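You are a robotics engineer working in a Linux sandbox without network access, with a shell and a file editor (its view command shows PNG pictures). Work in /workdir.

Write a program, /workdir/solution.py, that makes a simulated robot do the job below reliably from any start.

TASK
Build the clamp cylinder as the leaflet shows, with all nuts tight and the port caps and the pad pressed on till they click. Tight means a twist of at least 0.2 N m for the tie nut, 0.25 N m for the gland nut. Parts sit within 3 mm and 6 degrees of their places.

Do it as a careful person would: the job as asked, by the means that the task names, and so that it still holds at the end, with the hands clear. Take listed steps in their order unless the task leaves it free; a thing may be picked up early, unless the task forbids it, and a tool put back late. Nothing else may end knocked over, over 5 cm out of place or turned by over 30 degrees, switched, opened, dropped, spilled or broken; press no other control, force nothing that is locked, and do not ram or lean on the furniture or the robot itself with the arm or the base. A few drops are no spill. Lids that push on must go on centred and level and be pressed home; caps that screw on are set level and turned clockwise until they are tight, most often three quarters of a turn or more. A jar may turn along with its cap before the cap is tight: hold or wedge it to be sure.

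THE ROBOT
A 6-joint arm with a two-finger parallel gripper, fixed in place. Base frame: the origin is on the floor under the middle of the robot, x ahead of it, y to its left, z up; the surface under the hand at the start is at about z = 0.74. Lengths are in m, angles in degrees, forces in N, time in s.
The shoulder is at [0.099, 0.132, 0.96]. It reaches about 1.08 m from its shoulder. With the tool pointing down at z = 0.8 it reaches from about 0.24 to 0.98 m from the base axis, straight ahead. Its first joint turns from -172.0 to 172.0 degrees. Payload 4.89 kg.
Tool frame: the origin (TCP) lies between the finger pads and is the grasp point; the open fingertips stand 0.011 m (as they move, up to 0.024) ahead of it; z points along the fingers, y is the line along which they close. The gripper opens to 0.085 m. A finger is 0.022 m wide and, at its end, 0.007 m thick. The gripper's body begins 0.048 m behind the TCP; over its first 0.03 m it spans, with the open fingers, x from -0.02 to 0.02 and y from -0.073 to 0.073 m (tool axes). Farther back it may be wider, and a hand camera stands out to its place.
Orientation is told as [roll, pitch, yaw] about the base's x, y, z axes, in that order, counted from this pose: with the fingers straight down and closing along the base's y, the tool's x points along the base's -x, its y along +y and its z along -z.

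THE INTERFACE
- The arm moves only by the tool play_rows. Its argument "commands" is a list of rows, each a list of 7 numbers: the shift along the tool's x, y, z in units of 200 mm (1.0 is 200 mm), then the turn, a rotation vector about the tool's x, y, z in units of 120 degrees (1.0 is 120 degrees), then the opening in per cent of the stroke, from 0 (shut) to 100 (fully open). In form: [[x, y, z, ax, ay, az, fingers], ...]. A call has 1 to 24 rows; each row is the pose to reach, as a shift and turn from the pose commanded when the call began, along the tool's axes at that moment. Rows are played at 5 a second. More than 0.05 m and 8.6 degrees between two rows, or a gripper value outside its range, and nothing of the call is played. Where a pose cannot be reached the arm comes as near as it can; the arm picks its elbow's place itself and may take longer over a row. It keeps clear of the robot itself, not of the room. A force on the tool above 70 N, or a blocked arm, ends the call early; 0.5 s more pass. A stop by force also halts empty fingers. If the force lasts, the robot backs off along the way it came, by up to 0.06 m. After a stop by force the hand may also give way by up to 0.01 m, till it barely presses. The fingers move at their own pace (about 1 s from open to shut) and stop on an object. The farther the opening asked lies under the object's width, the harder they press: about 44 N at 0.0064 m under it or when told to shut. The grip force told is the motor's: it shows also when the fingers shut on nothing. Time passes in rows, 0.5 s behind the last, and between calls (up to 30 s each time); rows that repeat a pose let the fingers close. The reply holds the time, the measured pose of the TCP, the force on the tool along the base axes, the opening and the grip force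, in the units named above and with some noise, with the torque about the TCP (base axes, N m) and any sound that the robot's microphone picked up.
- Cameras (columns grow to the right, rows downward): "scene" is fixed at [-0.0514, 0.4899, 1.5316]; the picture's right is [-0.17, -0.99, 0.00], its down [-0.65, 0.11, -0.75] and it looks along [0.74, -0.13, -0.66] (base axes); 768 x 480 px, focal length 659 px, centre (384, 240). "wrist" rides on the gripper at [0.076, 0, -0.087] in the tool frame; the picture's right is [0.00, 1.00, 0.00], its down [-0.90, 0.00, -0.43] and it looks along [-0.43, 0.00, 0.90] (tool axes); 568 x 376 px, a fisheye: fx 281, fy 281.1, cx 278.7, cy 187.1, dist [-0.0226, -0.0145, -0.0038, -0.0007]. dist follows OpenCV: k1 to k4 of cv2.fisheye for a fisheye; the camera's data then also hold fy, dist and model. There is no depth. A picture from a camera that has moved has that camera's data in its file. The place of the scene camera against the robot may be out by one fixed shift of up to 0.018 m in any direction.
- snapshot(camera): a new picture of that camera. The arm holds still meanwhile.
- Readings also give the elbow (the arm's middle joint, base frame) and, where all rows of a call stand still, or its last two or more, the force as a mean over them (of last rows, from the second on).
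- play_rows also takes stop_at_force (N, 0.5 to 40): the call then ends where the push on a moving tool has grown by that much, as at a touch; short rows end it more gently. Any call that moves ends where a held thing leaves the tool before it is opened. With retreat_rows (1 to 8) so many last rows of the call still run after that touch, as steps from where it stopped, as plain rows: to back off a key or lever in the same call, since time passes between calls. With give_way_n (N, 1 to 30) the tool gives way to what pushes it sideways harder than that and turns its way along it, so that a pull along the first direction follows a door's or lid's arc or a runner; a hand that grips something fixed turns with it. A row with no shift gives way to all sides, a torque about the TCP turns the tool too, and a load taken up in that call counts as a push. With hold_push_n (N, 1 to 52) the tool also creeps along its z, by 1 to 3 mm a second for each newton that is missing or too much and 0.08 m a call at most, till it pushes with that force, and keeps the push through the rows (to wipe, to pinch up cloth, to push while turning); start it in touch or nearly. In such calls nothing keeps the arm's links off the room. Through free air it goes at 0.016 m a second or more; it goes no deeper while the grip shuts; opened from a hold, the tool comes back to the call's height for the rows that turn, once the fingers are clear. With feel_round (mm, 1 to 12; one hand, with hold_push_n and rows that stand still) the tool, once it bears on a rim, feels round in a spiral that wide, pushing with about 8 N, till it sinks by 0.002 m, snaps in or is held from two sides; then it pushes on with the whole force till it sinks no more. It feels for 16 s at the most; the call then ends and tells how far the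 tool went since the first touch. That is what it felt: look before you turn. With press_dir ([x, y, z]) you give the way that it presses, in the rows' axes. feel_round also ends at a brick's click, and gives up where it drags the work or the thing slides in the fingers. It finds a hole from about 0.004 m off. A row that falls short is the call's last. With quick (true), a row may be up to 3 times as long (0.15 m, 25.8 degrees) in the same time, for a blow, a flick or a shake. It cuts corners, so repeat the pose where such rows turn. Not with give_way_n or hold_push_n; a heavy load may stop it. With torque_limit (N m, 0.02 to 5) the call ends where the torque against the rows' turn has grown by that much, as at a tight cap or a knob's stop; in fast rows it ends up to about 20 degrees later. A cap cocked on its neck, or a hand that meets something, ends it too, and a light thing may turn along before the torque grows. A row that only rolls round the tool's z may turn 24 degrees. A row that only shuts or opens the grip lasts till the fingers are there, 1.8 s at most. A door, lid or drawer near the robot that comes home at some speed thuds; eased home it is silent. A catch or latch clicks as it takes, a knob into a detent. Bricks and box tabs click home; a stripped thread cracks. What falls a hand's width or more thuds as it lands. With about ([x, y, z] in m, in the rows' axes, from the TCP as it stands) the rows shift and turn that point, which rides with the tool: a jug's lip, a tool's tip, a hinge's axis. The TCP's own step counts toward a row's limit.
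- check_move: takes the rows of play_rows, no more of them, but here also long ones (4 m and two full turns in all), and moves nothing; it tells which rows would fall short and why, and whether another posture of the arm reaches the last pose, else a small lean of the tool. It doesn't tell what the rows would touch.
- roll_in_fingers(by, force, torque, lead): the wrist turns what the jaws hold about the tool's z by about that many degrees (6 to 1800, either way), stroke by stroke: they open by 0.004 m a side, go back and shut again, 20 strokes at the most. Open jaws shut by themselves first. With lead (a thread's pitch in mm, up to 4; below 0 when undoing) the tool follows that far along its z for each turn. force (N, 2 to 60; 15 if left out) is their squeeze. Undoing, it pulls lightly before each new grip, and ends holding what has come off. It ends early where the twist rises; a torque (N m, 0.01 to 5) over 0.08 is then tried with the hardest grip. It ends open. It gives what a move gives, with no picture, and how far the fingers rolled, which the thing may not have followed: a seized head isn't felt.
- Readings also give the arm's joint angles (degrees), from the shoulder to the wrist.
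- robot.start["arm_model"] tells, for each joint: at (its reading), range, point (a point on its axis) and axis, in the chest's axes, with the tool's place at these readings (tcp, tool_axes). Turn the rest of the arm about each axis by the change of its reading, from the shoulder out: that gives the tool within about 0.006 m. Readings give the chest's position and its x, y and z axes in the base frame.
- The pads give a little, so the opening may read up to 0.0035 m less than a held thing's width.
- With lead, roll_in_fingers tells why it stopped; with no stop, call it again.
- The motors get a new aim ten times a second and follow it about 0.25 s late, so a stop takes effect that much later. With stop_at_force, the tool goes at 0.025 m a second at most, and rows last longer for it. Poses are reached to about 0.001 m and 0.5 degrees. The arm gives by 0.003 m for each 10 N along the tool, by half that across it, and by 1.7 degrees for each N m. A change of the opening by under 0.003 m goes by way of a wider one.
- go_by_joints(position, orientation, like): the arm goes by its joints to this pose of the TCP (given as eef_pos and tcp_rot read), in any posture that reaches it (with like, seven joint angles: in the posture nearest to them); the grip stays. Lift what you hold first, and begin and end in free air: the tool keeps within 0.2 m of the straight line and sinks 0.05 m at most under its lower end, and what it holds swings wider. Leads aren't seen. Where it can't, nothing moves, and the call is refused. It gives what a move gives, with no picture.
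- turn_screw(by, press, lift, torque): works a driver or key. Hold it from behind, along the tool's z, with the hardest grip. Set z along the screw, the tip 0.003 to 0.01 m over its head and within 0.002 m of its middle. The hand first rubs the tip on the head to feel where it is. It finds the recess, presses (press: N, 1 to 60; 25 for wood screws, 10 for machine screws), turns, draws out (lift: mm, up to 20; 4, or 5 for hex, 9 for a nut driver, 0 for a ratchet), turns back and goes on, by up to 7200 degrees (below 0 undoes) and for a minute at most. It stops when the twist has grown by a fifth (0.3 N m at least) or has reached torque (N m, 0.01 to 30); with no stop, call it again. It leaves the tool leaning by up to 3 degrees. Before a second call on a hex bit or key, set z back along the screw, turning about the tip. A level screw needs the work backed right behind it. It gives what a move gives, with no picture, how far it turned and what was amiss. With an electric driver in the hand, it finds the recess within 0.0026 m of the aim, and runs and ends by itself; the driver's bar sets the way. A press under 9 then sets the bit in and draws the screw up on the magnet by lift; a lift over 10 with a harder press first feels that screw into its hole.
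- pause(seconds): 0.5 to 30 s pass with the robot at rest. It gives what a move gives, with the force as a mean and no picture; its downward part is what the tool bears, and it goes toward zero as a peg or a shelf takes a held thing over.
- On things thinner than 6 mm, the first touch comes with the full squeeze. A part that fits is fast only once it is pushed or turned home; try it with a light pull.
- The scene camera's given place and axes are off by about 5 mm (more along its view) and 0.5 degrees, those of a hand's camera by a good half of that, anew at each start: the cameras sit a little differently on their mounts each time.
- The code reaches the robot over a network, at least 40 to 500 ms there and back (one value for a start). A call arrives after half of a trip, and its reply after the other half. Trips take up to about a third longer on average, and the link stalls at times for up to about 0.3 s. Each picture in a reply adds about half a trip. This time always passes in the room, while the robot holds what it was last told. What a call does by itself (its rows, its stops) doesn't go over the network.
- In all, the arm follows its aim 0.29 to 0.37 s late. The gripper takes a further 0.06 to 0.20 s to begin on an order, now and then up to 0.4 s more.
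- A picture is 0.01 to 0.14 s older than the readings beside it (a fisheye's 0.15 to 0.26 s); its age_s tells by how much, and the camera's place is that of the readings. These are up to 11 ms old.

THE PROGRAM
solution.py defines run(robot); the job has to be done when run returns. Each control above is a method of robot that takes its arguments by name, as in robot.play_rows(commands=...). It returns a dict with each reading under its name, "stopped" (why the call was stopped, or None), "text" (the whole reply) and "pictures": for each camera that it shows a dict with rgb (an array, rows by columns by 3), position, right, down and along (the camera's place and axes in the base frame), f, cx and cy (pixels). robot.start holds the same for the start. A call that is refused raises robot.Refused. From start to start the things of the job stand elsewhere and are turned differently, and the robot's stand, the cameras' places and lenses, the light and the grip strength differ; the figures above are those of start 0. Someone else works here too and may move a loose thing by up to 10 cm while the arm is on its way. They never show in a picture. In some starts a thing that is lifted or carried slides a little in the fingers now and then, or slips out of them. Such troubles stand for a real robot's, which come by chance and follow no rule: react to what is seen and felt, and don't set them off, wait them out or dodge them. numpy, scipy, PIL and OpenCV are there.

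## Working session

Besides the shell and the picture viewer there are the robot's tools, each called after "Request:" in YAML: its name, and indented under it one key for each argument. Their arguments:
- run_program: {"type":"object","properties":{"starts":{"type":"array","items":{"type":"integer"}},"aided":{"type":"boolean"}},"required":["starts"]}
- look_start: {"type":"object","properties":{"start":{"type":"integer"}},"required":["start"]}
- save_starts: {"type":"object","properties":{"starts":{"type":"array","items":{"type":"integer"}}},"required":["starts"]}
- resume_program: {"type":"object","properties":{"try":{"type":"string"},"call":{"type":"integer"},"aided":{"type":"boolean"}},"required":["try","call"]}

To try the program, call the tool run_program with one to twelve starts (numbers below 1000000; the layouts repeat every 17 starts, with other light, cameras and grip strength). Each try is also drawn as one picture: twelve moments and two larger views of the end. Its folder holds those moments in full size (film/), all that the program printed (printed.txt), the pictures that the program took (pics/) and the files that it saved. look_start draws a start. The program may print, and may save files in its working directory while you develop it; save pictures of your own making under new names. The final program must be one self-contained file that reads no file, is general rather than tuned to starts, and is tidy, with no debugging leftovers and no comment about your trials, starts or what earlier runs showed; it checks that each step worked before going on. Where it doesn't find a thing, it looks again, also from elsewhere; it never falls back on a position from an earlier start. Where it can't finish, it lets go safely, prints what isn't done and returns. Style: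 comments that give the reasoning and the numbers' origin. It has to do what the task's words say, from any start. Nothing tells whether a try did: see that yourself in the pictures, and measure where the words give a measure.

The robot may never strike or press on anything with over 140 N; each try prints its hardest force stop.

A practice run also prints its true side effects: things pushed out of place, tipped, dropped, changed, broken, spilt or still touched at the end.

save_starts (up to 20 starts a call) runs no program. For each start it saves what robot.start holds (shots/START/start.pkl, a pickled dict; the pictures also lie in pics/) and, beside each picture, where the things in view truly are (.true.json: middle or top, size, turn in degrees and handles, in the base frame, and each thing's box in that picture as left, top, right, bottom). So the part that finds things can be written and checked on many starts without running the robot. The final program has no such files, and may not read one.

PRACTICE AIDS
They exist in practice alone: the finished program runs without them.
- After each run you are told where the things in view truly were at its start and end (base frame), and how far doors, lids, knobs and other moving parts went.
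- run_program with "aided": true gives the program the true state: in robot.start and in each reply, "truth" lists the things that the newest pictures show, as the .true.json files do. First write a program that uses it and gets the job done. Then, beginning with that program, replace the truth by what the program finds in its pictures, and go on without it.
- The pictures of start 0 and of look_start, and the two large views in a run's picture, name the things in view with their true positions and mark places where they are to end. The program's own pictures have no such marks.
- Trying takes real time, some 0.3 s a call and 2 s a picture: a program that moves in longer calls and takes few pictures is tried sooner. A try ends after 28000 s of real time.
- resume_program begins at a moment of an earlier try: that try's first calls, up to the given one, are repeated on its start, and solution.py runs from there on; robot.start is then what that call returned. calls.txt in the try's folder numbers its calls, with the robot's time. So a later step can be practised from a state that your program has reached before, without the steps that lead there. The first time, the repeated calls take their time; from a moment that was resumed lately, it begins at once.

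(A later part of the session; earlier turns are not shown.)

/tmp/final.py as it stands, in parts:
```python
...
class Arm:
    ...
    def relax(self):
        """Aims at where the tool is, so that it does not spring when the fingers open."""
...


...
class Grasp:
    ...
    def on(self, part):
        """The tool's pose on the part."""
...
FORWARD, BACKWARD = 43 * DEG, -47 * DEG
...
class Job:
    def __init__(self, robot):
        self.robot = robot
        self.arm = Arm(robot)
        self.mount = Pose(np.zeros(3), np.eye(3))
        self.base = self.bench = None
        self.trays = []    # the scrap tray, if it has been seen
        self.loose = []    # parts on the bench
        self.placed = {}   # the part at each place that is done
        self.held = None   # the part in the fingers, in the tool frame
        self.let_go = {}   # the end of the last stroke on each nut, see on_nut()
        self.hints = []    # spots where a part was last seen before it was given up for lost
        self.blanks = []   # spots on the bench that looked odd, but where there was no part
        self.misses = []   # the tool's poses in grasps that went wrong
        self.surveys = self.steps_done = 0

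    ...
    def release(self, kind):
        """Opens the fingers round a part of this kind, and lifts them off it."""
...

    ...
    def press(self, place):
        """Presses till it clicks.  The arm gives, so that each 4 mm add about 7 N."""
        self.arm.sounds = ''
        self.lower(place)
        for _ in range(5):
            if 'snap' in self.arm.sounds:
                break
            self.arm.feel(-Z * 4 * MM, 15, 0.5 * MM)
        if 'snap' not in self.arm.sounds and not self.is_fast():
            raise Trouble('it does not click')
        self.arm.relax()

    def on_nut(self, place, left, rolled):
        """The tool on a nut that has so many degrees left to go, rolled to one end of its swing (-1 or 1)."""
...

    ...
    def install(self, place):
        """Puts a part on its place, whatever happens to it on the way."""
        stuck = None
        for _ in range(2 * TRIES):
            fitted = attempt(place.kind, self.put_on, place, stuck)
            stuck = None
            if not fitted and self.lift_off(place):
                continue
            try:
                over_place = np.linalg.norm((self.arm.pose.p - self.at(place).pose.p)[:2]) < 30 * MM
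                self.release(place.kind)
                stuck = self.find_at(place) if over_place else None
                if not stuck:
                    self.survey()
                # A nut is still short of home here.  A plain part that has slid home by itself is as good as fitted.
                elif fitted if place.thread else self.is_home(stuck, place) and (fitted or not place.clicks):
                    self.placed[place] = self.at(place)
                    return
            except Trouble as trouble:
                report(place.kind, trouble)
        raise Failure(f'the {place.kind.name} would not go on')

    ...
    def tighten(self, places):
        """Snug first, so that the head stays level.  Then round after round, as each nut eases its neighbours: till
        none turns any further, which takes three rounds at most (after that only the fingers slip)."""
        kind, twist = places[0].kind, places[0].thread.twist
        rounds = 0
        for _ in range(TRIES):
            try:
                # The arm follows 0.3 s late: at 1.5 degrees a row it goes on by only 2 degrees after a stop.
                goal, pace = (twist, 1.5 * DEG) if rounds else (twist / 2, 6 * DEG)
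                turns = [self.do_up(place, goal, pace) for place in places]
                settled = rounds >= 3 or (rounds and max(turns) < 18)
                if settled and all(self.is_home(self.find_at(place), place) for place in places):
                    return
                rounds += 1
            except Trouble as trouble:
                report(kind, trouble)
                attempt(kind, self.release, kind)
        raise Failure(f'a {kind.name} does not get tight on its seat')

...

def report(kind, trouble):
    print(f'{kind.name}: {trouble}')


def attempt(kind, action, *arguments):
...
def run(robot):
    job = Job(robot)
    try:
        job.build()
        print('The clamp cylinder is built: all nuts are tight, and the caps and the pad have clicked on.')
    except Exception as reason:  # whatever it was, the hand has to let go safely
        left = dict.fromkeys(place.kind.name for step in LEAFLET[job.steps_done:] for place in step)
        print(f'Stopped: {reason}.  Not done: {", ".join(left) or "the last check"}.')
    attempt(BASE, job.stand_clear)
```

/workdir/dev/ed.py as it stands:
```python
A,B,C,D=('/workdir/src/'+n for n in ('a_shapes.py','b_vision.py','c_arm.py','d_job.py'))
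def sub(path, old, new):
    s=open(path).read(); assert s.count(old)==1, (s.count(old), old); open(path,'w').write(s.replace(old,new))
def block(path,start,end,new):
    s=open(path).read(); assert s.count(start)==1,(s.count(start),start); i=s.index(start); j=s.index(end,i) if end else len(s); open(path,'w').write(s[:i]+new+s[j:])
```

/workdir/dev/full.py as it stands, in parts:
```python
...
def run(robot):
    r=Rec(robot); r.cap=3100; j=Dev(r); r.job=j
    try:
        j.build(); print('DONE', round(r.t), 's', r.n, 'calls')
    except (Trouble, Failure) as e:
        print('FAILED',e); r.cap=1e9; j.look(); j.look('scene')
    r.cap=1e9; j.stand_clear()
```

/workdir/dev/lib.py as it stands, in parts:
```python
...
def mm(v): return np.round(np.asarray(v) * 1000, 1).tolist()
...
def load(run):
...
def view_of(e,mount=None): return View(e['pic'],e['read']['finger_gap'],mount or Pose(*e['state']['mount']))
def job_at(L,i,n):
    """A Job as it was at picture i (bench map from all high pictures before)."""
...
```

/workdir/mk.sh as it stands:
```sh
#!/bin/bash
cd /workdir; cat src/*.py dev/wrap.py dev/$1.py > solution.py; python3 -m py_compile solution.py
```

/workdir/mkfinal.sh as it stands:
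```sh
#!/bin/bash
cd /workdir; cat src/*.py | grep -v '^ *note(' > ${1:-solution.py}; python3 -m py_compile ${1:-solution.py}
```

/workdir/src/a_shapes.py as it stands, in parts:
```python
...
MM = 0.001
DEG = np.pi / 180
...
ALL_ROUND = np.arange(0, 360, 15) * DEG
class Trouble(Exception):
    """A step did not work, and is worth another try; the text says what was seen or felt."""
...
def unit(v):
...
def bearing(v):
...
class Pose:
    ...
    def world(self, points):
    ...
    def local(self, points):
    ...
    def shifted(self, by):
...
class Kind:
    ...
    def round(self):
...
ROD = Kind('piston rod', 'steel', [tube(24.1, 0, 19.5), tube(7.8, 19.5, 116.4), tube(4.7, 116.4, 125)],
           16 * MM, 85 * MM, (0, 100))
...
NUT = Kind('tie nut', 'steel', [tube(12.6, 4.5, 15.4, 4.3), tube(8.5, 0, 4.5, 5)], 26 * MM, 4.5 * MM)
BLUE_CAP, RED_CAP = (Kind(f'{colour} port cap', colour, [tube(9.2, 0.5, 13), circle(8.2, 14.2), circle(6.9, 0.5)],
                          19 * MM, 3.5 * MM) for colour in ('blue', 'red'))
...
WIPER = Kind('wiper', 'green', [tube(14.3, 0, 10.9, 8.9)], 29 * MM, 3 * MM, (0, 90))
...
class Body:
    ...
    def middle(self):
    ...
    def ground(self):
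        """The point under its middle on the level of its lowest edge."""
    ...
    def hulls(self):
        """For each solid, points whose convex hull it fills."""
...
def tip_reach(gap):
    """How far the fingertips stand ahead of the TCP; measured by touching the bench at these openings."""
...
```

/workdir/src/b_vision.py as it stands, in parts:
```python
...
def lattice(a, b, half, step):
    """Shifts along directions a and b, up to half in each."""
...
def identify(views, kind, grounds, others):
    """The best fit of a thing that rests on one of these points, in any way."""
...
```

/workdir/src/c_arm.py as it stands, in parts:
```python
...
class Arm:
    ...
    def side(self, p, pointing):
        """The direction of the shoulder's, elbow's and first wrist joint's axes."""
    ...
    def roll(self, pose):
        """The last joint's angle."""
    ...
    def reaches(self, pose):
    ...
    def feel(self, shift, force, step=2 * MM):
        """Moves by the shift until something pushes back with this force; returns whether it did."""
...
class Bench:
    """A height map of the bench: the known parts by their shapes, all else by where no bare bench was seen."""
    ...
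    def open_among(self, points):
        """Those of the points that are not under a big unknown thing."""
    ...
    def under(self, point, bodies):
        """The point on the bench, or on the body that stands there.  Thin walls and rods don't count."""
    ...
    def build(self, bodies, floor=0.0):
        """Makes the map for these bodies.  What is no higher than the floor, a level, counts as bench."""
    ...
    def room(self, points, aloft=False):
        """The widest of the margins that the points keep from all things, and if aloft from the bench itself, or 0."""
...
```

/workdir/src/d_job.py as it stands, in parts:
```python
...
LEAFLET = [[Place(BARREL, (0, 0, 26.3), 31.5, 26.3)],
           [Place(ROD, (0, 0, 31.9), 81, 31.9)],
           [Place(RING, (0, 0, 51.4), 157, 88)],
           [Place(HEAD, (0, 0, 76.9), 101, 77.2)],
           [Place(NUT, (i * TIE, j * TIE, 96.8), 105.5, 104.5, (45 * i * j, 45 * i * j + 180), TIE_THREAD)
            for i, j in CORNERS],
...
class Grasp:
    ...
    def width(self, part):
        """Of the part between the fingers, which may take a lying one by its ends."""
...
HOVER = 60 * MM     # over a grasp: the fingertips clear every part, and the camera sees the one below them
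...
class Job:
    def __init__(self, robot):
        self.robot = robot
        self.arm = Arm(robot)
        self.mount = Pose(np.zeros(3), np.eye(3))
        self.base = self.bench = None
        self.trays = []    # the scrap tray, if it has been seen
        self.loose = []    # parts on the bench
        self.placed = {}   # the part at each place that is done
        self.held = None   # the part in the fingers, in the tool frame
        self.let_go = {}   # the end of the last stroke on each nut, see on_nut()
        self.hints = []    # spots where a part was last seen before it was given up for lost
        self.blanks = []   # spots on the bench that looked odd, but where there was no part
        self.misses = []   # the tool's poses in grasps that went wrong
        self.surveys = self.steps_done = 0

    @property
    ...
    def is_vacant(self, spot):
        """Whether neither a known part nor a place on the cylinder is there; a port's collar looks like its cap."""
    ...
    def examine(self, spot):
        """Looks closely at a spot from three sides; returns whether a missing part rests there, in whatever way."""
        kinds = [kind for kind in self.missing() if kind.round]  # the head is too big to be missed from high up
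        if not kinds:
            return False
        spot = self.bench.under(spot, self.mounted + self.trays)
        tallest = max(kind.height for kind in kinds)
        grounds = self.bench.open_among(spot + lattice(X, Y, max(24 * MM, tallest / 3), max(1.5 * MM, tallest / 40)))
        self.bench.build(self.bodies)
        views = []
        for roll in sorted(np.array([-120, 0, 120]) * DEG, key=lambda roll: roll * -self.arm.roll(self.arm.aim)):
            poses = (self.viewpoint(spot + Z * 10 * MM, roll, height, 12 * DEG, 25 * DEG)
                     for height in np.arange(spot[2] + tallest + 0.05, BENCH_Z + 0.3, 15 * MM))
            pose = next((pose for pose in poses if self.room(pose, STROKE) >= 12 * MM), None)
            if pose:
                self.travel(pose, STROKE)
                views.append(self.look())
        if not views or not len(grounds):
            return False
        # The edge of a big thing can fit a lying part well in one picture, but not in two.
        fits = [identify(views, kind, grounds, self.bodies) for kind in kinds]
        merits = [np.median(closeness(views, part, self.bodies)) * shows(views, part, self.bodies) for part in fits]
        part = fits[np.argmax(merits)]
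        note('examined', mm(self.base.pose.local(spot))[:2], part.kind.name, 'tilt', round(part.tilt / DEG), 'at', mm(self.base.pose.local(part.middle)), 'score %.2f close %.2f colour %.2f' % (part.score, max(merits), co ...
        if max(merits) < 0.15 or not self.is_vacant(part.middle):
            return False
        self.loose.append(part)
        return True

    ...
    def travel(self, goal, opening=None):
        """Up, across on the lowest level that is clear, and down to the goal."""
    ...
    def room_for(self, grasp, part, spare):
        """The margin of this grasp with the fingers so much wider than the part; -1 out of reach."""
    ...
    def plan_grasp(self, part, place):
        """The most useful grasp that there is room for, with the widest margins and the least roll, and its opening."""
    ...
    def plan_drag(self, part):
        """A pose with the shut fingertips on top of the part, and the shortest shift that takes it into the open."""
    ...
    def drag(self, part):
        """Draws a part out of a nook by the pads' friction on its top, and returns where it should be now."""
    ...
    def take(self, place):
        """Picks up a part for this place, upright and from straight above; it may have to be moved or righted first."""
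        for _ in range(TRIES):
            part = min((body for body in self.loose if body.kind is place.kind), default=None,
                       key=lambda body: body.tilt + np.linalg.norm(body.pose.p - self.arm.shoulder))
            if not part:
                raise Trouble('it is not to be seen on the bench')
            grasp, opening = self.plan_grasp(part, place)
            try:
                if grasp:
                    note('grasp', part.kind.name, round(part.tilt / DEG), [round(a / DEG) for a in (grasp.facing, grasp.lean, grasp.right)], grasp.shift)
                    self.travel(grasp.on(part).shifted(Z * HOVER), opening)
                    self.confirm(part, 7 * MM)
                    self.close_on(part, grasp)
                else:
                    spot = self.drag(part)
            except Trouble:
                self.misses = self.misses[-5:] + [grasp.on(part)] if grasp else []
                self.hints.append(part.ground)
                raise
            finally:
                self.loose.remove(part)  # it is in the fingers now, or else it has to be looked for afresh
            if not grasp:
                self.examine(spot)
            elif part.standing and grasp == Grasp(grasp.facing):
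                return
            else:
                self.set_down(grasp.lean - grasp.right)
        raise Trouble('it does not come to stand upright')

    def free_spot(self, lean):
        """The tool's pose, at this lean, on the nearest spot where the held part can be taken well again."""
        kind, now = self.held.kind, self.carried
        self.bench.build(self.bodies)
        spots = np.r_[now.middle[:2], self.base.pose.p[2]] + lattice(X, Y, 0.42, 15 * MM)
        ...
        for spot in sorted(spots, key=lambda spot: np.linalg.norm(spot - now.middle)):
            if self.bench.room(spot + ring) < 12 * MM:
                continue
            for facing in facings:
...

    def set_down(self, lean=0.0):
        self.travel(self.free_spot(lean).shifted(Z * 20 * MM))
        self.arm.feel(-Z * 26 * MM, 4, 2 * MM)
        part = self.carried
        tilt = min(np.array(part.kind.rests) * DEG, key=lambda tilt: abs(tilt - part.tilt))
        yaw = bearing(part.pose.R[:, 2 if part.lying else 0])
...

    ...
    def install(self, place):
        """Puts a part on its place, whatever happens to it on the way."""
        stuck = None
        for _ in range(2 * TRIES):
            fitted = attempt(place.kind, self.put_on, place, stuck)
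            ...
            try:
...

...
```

```bash
cd /workdir && python3 - <<'E'
exec(open('dev/ed.py').read())
block(D,'    def plan_drag(self, part):','    def drag(self, part):','''    def plan_drag(self, part):
        """A pose with the shut fingertips on top of the part, and the shortest shift that takes it into the open."""
        self.bench.build([body for body in self.bodies if body is not part], part.ground[2])
        skin = np.vstack(list(part.hulls()))
        top = skin[skin[:, 2] > skin[:, 2].max() - MM].mean(0)
        # Leaning fingertips touch with their lower edge, 11 mm from their middle.  Being 22 x 14 mm, they may also
        # stand 5 mm to the side.
        poses = [Pose(top + aside - axes @ [11 * MM * np.sign(lean), 0, tip_reach(0)], axes)
                 for lean, facing in product(np.array([0, 20, -20, 35, -35]) * DEG, ALL_ROUND)
                 for axes in [Grasp(facing, lean).axes] for aside in (0, axes[:, 1] * 5 * MM, -axes[:, 1] * 5 * MM)]
        poses = [pose for pose in poses if self.room(pose, 0) > 0 and self.arm.reaches(pose.shifted(Z * HOVER))]
        poses.sort(key=lambda pose: 20 * pose.R[2, 2] - min(self.room(pose, 0) / MM, 7.5) + abs(self.arm.roll(pose)))
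        # The part may slide along what it lies against, so only its core has to have a free path.
        core = skin - 0.7 * (skin - part.middle) * [1, 1, 0]
        for shift in sorted(lattice(X, Y, 56 * MM, 8 * MM), key=np.linalg.norm) if poses else []:
            there = Body(part.kind, part.pose.shifted(shift))
            if (self.bench.room(np.vstack([core + shift * share for share in (0.5, 0.75, 1)])) > 0
                    and any(self.room_for(grasp, there, 8 * MM) >= 5 * MM
                            for grasps in ways_to_take(there) for grasp in grasps if not grasp.shift)):
                for pose in poses:
                    if all(self.room(pose.shifted(shift * share), 0) > 0 for share in (0.5, 1)):
                        return pose, shift
        raise Trouble('there is no room for the fingers')

''')
E
time OMP_NUM_THREADS=1 OPENBLAS_NUM_THREADS=1 python3 dev/nook.py dev/lib.py NONE drag | cut -c5-
```

```text
ter({'grasp': 34, 'NONE': 27, 'drag': 12}) max time 28
start31 31 wiper 90 60 26 193 NONE None 5
start31 31 clamp pad 90 -85 -20 163 NONE None 4
start31 31 gland bush 74 -91 1 41 NONE None 3
start31 31 blue port cap 90 -76 -4 22 NONE None 4
start31 31 blue port cap 90 69 -29 230 drag ([32.0, -0.1], 35) 14
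start31 31 tie nut 0 67 27 76 NONE None 9
start31 31 tie nut 90 -70 19 64 NONE None 4
start31 31 wiper 90 -80 -12 261 NONE None 3
start31 31 tie nut 90 -73 17 164 NONE None 3
start31 31 blue port cap 90 -70 -19 207 NONE None 4
start31 31 wiper 90 -72 -27 302 NONE None 3
start33 27 tie nut 90 72 30 217 drag ([32.0, -0.1], 0) 20
start33 27 tie nut 90 -62 -29 149 drag ([-16.0, 8.0], 20) 8
start33 27 blue port cap 0 68 -22 296 drag ([32.0, -0.1], 20) 24
start33 27 blue port cap 0 64 31 299 drag ([32.0, -0.1], 20) 25
start38 80 tie nut 180 -80 -12 243 NONE None 8
start38 80 stop ring 0 -71 4 153 NONE None 9
start38 80 blue port cap 90 -75 -11 221 NONE None 4
start38 80 tie nut 0 74 -23 103 drag ([24.0, -8.1], 35) 25
start38 80 tie nut 90 -71 49 61 drag ([-8.0, 16.0], 35) 11
start38 80 tie nut 180 -76 -24 140 NONE None 9
start38 80 wiper 90 65 -23 151 NONE None 4
start38 80 blue port cap 90 -77 7 47 NONE None 4
start38 80 wiper 90 67 -34 329 NONE None 4
start38 80 blue port cap 90 -84 -19 130 NONE None 3
start38 80 wiper 0 72 -22 346 drag ([32.0, -0.1], 35) 23
start38 80 blue port cap 0 73 -24 7 drag ([24.0, -8.1], 35) 28
start38 80 wiper 90 -77 -14 317 NONE None 4
start38 80 blue port cap 0 -70 -25 268 NONE None 8
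start38 80 tie nut 180 -81 -17 218 NONE None 11
start35 40 clamp pad 90 78 29 180 drag ([22.6, 0.0], 0) 15
start35 40 blue port cap 90 -66 -33 25 NONE None 6
start35 40 wiper 0 -66 -6 313 NONE None 9
start35 40 blue port cap 90 -61 28 342 NONE None 4
start35 40 tie nut 90 65 -31 102 NONE None 4
start35 40 tie nut 0 71 -21 259 drag ([0.0, -22.6], 35) 20
start35 40 blue port cap 0 -75 -14 195 NONE None 8
start35 40 blue port cap 90 69 -28 277 drag ([28.3, -5.6], 35) 15
start35 40 wiper 0 -68 -16 357 NONE None 10
real	4m31.761s
user	7m50.077s
sys	0m2.200s
```

```bash
cd /workdir && python3 - <<'E'
exec(open('dev/ed.py').read())
sub(D,"""        # The part may slide along what it lies against, so only its core has to have a free path.
        core = skin - 0.7 * (skin - part.middle) * [1, 1, 0]
""","""        # The part may slide along what it lies against: shrunk by two of the map's cells, it has to have a free path.
        core = skin - 2 * Bench.CELL * unit((skin - part.middle) * [1, 1, 0])
""")
# a poorer fit will do once the search has failed twice
sub(D,"""        self.surveys = self.steps_done = 0
""","""        self.in_vain = 0   # how often the part that is due was not to be seen
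        self.surveys = self.steps_done = 0
""")
sub(D,"""        if max(merits) < 0.15 or not self.is_vacant(part.middle):
""","""        # A part that leans on something fits none of its rests well, so in the end a poorer fit has to do.
        if max(merits) < (0.15 if self.in_vain < 2 else 0.08) or not self.is_vacant(part.middle):
""")
sub(D,"""            if not part:
                raise Trouble('it is not to be seen on the bench')
""","""            if not part:
                self.in_vain += 1
                raise Trouble('it is not to be seen on the bench')
""")
sub(D,'''whatever happens to it on the way."""
        stuck = None
''','''whatever happens to it on the way."""
        stuck, self.in_vain = None, 0
''')
E
cat > dev/p4.py <<'E'
exec(open('/workdir/dev/lib.py').read())
def note(*a): pass
for run,i,kind,spot in [('020_start31',32,BLUE_CAP,(64.7,-29.4)),('020_start33',28,NUT,(68.3,33.8)),('020_start38',81,WIPER,(-64.9,-33)),('020_start37',157,WIPER,(-57,-31)),('020_start36',31,ROD,(107,-132)),('018_start5',85,NUT,(-238.7,-8.8))]:
    L=load(run); j=job_at(L,i,int(run.split('start')[1])%17); views=[view_of(e,j.mount) for e in L[i:i+3]]; t0=time.time()
    spot=j.bench.under(j.base.pose.world(np.r_[spot,0]*MM),j.mounted+j.trays)
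    part=identify(views,kind,j.bench.open_among(spot+lattice(X,Y,max(24*MM,kind.height/3),max(1.5*MM,kind.height/40))),j.bodies); j.loose.append(part)
    place=next(p for s in LEAFLET for p in s if p.kind is kind)
    print(run,kind.name,round(part.tilt/DEG),mm(j.base.pose.local(part.middle)),'axis',np.round(part.pose.R[:,2]@j.base.pose.R,2),round(part.score,2),end=' ')
    g,o=j.plan_grasp(part,place)
    if g: print('grasp',[round(a/DEG) for a in (g.facing,g.lean,g.right)],g.shift,mm(j.room_for(g,part,o-g.width(part))),end=' ')
    try: p,s=j.plan_drag(part); print('drag',mm(s@j.base.pose.R),round(np.arccos(-p.R[2,2])/DEG),mm(j.base.pose.local(p.world(Z*tip_reach(0)))),end=' ')
    except Trouble: print('no drag',end=' ')
    print(round(time.time()-t0),'s')
E
python3 dev/p4.py; python3 - <<'E'
import re
L=open('/workdir/runs/020_start36/trace.txt').read().splitlines(); on=False; snap=0
for l in L:
    m=re.match(r'\d+ snap (\d+)',l)
    if m: snap=int(m[1])
    if 44<snap<70 and l.startswith('   #') and 'examine ' not in l and 'LANDED' not in l: print(snap,re.sub(r"tray \[.*",'',l[4:])[:120])
E
```

```text
020_start31 blue port cap 90 [64.1, -26.5, 19.9] axis [-0.38  0.92  0.  ] 0.38 no drag 9 s
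020_start33 tie nut 0 [68.1, 33.1, 18.4] axis [0. 0. 1.] 0.59 drag [0.1, 32.0, 0.0] 35 [62.7, 24.3, 32.4] 20 s
020_start38 wiper 0 [-69.6, -30.7, 16.2] axis [0. 0. 1.] 0.56 no drag 11 s
020_start37 wiper 90 [-58.5, -29.5, 25.0] axis [ 0.93 -0.37  0.  ] 0.31 no drag 8 s
020_start36 piston rod 100 [75.5, -126.7, 19.2] axis [-0.98  0.13 -0.17] 0.33 drag [16.0, 16.0, 0.0] 0 [125.1, -134.0, 51.1] 17 s
018_start5 tie nut 0 [-239.1, -8.4, 10.7] axis [0. 0. 1.] 0.63 drag [24.0, 0.1, 0.0] 0 [-234.1, -8.4, 18.4] 8 s
47  survey 12 [] missing ['piston rod', 'blue port cap'] 
50  examined [104.9, -135.1] piston rod tilt 100 at [76.4, -126.7, 19.2] score 0.34 close 0.26 colour 0.94
53  examined [452.2, -285.5] blue port cap tilt 90 at [453.8, -300.7, 9.2] score 0.25 close 0.00 colour 0.00
56  examined [-400.4, -414.6] blue port cap tilt 90 at [-376.4, -402.6, 9.2] score 0.08 close 0.00 colour 0.00
56  grasp piston rod 100 [-20, 27, 0] -0.006
57  confirm piston rod [0.2, -0.6, 0.0] 0.4 0.89 1.0
58  confirm piston rod [0.0, 0.1, 0.0] 0.36 0.81 0.0
58  grasp piston rod 100 [-79, 43, 100] 0.0
59  confirm piston rod [-1.9, -2.1, 0.0] 0.36 0.77 1.0
60  confirm piston rod [-0.3, -0.0, 0.0] 0.35 0.84 0.0
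63  examined [136.0, -93.7] piston rod tilt 0 at [133.9, -112.0, 50.0] score 0.19 close 0.00 colour 0.97
63  TROUBLE it is not to be seen on the bench
67  survey 12 [] missing ['piston rod', 'blue port cap'] 
69  === RESULT piston rod lift FAILED 334
69  === TEST stop ring carry
69  grasp stop ring 0 [225, 12, 0] 0
```

```bash
cd /workdir && grep -n "snap 60" -A22 runs/020_start36/trace.txt | cut -c1-190 | head -30; python3 dev/show.py 020_start36:10 020_start36:61 020_start36:62 020_start36:63 020_start36:66 020_start36:67; python3 - <<'E'
exec(open('/workdir/dev/lib.py').read())
L=load('020_start36'); j=job_at(L,61,2); print(mm(j.base.pose.p), bearing(j.base.pose.R[:,0])/DEG)
for i in (10,61,67):
    for t in L[i]['truth']:
        if t['name'] in('piston rod','port cap'): print(i,t['name'],mm(j.base.pose.local(t['centre'])),t['tilt'])
E
```

```text
228:178 snap 60
229-   # confirm piston rod [-0.3, -0.0, 0.0] 0.35 0.84 0.0
230-179 t422/786 play 2  tcp [136.2, -84.9, 27.8] [-0.1, -43.0, 100.9] F [-0.3, -0.0, 0.3] T [-0.02, 0.0, -0.01] g 15.5 20 
231-180 t424/788 play 3  foot [146.3, -144.1, 97.5] [0.0, -42.8, 100.9] F [1.0, 0.5, -3.3] T [0.08, 0.03, -0.01] g 15.5 21 
232-181 t429/792 play 21  foot [137.4, -95.4, 20.1] [-0.4, 56.9, -169.7] F [0.4, 0.4, -2.4] T [-0.01, -0.03, 0.0] g 15.5 21 
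233-182 t430/793 play 14 stop_at_f=4 foot [136.1, -94.2, 16.4] [-0.6, 56.9, -169.9] F [0.2, 0.1, -0.9] T [-0.05, -0.04, 0.0] g 15.5 21 stopped in row 5: FORCE
234-183 t432/794 play 2  tcp [146.1, -91.7, 74.8] [0.2, 56.8, -169.3] F [-0.0, 0.3, -0.7] T [-0.03, 0.01, 0.0] g 26.2 0 
235-184 t433/795 play 3  tcp [146.1, -90.5, 132.8] [0.3, 56.8, -169.2] F [-0.2, 1.0, 1.0] T [-0.02, -0.01, -0.01] g 26.2 0 
236-185 t434/797 play 2  tcp [148.3, -91.2, 175.8] [0.1, 56.9, -169.3] F [0.3, 0.1, -1.8] T [-0.02, -0.01, -0.01] g 26.0 0 
237-186 t437/798 play 11  tcp [57.9, -117.7, 177.5] [0.1, -11.8, -165.2] F [-0.2, 1.3, -0.3] T [-0.02, 0.04, -0.01] g 85.2 0 
238-187 snap 61
239-188 t442/803 play 18  tcp [156.7, -12.3, 175.9] [-0.1, -12.2, 74.7] F [-0.0, -0.7, -0.1] T [-0.01, 0.03, 0.01] g 85.2 0 
240-189 snap 62
241-190 t446/807 play 16  tcp [194.7, -131.9, 174.5] [0.0, -11.8, -45.2] F [-0.0, -0.2, 0.5] T [0.01, -0.02, -0.01] g 85.2 0 
242-191 snap 63
243-   # examined [136.0, -93.7] piston rod tilt 0 at [133.9, -112.0, 50.0] score 0.19 close 0.00 colour 0.97
244-   # examine False truth [125.4, -97.6, 66.6] 21
245-   # TROUBLE it is not to be seen on the bench
246-192 t455/835 play 3  tcp [194.2, -112.7, 235.1] [0.0, -11.8, -45.1] F [0.7, 0.9, -0.6] T [0.01, -0.0, 0.03] g 85.2 0 
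247-193 t456/836 play 3  tcp [194.2, -93.0, 299.5] [0.0, -11.8, -45.1] F [-0.1, 0.4, 0.0] T [-0.02, 0.01, 0.02] g 85.2 0 
248-194 t462/838 play 24  tcp [-216.5, -8.0, 299.7] [0.1, -0.2, 150.0] F [-0.2, 0.8, -0.1] T [-0.02, -0.03, -0.03] g 85.2 0 
249-195 t462/839 play 1  tcp [-216.1, -8.0, 300.0] [0.1, -0.2, 150.0] F [-0.4, 0.1, -0.2] T [-0.0, -0.02, 0.0] g 85.2 0 
250-196 snap 64
[279.5, 719.5, 739.4] -179.93881312465285
10 piston rod [168.3, -109.6, 62.6] 0
10 port cap [114.3, -135.6, 7.6] 0
10 port cap [-88.3, 183.6, 7.6] 0
61 piston rod [125.4, -97.6, 66.6] 21
61 port cap [146.3, -139.6, 7.6] 0
61 port cap [-88.3, 183.6, 7.6] 0
67 piston rod [125.4, -97.6, 66.6] 21
67 port cap [146.3, -139.6, 7.6] 0
67 port cap [-88.3, 183.6, 7.6] 0
```

View /workdir/v/show.png

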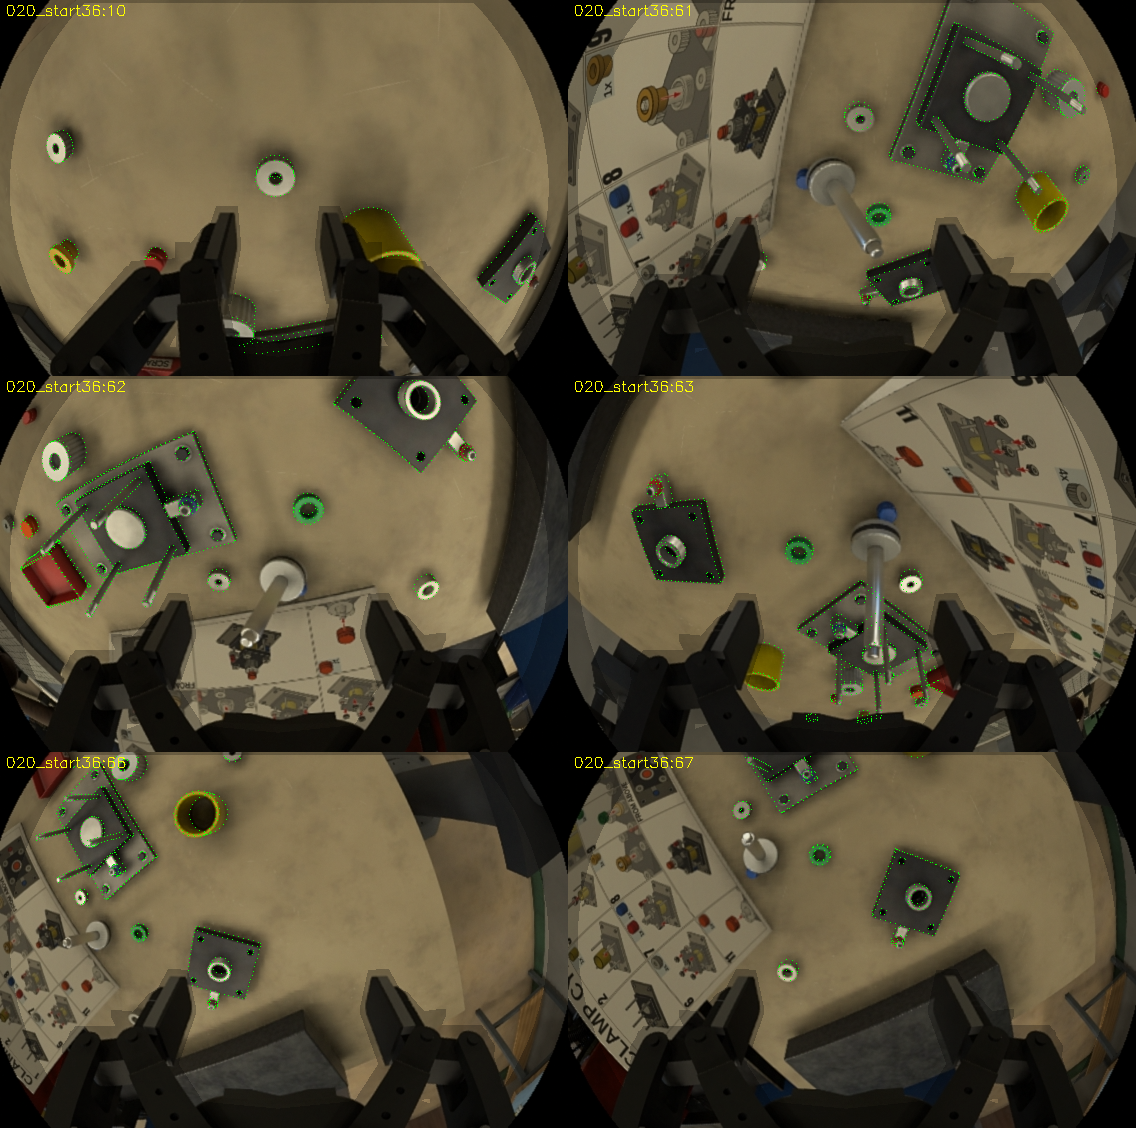

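```bash
cd /workdir && python3 - <<'E'
exec(open('dev/ed.py').read())
block(D,"        top = skin[skin[:, 2] > skin[:, 2].max() - MM].mean(0)","        poses = [pose for pose in poses if self.room(pose, 0) > 0","""        top = skin[skin[:, 2] > skin[:, 2].max() - MM]
        # Pressed up to halfway out, it does not tip.  Leaning fingertips touch with an edge, 11 mm from their middle.
        touches = [top.mean(0), *(top.mean(0) + top[::1 + len(top) // 7]) / 2]
        poses = [Pose(touch - axes @ [11 * MM * np.sign(lean), 0, tip_reach(0)], axes)
                 for touch, lean, facing in product(touches, np.array([0, 20, -20, 35, -35]) * DEG, ALL_ROUND)
                 for axes in [Grasp(facing, lean).axes]]
""")
sub(D,"    def free_spot(self, lean):","    def free_spot(self, lean, taken):")
sub(D,"""            if self.bench.room(spot + ring) < 12 * MM:
""","""            if self.bench.room(spot + ring) < 12 * MM or any(np.linalg.norm(spot - old) < 60 * MM for old in taken):
""")
sub(D,"""        self.travel(self.free_spot(lean).shifted(Z * 20 * MM))
        self.arm.feel(-Z * 26 * MM, 4, 2 * MM)
        part = self.carried
""","""        \"\"\"Sets the held part on a free spot.  If it bears too early, a part that was not seen may be under it.\"\"\"
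        taken = []
        for _ in range(3):
            self.travel(self.free_spot(lean, taken).shifted(Z * 20 * MM))
            self.arm.feel(-Z * 26 * MM, 4, 2 * MM)
            part = self.carried
            if part.ground[2] < self.base.pose.p[2] + 8 * MM:  # the flattest part is 11 mm high
                break
            taken.append(part.ground)
""")
E
python3 dev/p4.py; grep -h "stop_at_f=4 foot" runs/020_start*/trace.txt runs/019_start*/trace.txt | grep "play 14" | grep -o "stopped in row [0-9]*" | sort -k4n | uniq -c
```

```text
020_start31 blue port cap 90 [64.1, -26.5, 19.9] axis [-0.38  0.92  0.  ] 0.38 no drag 4 s
020_start33 tie nut 0 [68.1, 33.1, 18.4] axis [0. 0. 1.] 0.59 drag [0.1, 32.0, 0.0] 20 [66.2, 28.9, 29.9] 10 s
020_start38 wiper 0 [-69.6, -30.7, 16.2] axis [0. 0. 1.] 0.56 no drag 5 s
020_start37 wiper 90 [-58.5, -29.5, 25.0] axis [ 0.93 -0.37  0.  ] 0.31 no drag 4 s
020_start36 piston rod 100 [75.5, -126.7, 19.2] axis [-0.98  0.13 -0.17] 0.33 drag [16.0, 16.0, 0.0] 0 [119.9, -135.8, 51.0] 7 s
018_start5 tie nut 0 [-239.1, -8.4, 10.7] axis [0. 0. 1.] 0.63 drag [24.0, 0.1, 0.0] 0 [-232.8, -8.3, 18.4] 9 s
      1 stopped in row 5
      6 stopped in row 10
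     10 stopped in row 11
     47 stopped in row 12
    100 stopped in row 13
     12 stopped in row 14
```

```bash
cd /workdir && sed -i 's/np.array(\[0, 20, -20, 35, -35\]) \* DEG/np.array([0, 20, -20, 35, -35, 48, -48]) * DEG/' src/d_job.py && python3 dev/p4.py | head -4; time OMP_NUM_THREADS=1 OPENBLAS_NUM_THREADS=1 python3 dev/nook.py dev/lib.py NONE | cut -c5-
```

```text
020_start31 blue port cap 90 [64.1, -26.5, 19.9] axis [-0.38  0.92  0.  ] 0.38 no drag 4 s
020_start33 tie nut 0 [68.1, 33.1, 18.4] axis [0. 0. 1.] 0.59 drag [0.1, 32.0, 0.0] 20 [66.2, 28.9, 29.9] 11 s
020_start38 wiper 0 [-69.6, -30.7, 16.2] axis [0. 0. 1.] 0.56 no drag 5 s
020_start37 wiper 90 [-58.5, -29.5, 25.0] axis [ 0.93 -0.37  0.  ] 0.31 no drag 4 s
ter({'grasp': 34, 'NONE': 23, 'drag': 16}) max time 16
start31 31 wiper 90 60 26 193 NONE None 3
start31 31 clamp pad 90 -85 -20 163 NONE None 2
start31 31 gland bush 74 -91 1 41 NONE None 2
start31 31 blue port cap 90 -76 -4 22 NONE None 2
start31 31 tie nut 90 -70 19 64 NONE None 3
start31 31 wiper 90 -80 -12 261 NONE None 3
start31 31 tie nut 90 -73 17 164 NONE None 3
start31 31 blue port cap 90 -70 -19 207 NONE None 2
start31 31 wiper 90 -72 -27 302 NONE None 2
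start38 80 tie nut 180 -80 -12 243 NONE None 4
start38 80 stop ring 0 -71 4 153 NONE None 4
start38 80 blue port cap 90 -75 -11 221 NONE None 2
start38 80 tie nut 180 -76 -24 140 NONE None 4
start38 80 blue port cap 90 -77 7 47 NONE None 2
start38 80 blue port cap 90 -84 -19 130 NONE None 3
start38 80 wiper 90 -77 -14 317 NONE None 2
start38 80 blue port cap 0 -70 -25 268 NONE None 4
start38 80 tie nut 180 -81 -17 218 NONE None 4
start35 40 wiper 0 -66 -6 313 NONE None 4
start35 40 blue port cap 90 -61 28 342 NONE None 2
start35 40 tie nut 90 65 -31 102 NONE None 2
start35 40 blue port cap 0 -75 -14 195 NONE None 4
start35 40 wiper 0 -68 -16 357 NONE None 4
real	2m18.185s
user	4m15.358s
sys	0m0.732s
```

```bash
cd /workdir && python3 - <<'E'
exec(open('dev/ed.py').read())
sub(D,"""        poses = [Pose(touch - axes @ [11 * MM * np.sign(lean), 0, tip_reach(0)], axes)
                 for touch, lean, facing in product(touches, np.array([0, 20, -20, 35, -35, 48, -48]) * DEG, ALL_ROUND)
                 for axes in [Grasp(facing, lean).axes]]
""","""        leans = [*np.array([0, 20, -20, 35, -35]) * DEG, FORWARD, BACKWARD]
        poses = [Pose(touch - axes @ [11 * MM * np.sign(lean), 0, tip_reach(0)], axes)
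                 for touch, lean, facing in product(touches, leans, ALL_ROUND) for axes in [Grasp(facing, lean).axes]]
""")
sub(D,"""        self.let_go = {}   # the end of the last stroke on each nut, see on_nut()
""","""        self.let_go = {}   # the end of the last stroke on each nut, see on_nut()
        self.twists = {}   # what the wrist showed there, in N m
""")
sub(D,"""                self.release(place.kind)
                note('did up'""","""                self.twists[place] = self.arm.reading['ft_torque'][2]
                self.release(place.kind)
                note('did up'""")
sub(D,"""for place in places):
                    return
""","""for place in places):
                    report(kind, f'tight at {min(self.twists[place] for place in places):.2f} N m or more')
                    return
""")
sub(D,"""            raise Trouble('it does not click')
        self.arm.relax()
""","""            raise Trouble('it does not click')
        report(place.kind, 'clicked' if 'snap' in self.arm.sounds else 'no click was heard, but it stands a pull')
        self.arm.relax()
""")
sub(D,"""def report(kind, trouble):
    print(f'{kind.name}: {trouble}')
    note('TROUBLE', trouble)
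""","""def report(kind, news):
    print(f'{kind.name}: {news}')
    note('TROUBLE' if isinstance(news, Exception) else 'NEWS', news)
""")
sub(D,"print('The clamp cylinder is built: all nuts are tight, and the caps and the pad have clicked on.')","print('The clamp cylinder is built.')")
E
./mkfinal.sh /tmp/final.py; awk 'length>120{print FILENAME":"FNR": "length}' /tmp/final.py; sed -i 's/r.cap=3100/r.cap=3600/' dev/full.py; ./mk.sh full; mkdir -p bak/src_021; cp src/*.py bak/src_021; head -5 runs/019_start26/calls.txt | cut -c1-200
```

```text
1 0.2 s snapshot
2 7.8 s play_rows
3 8.2 s snapshot
4 10.9 s play_rows
5 11.4 s snapshot
```

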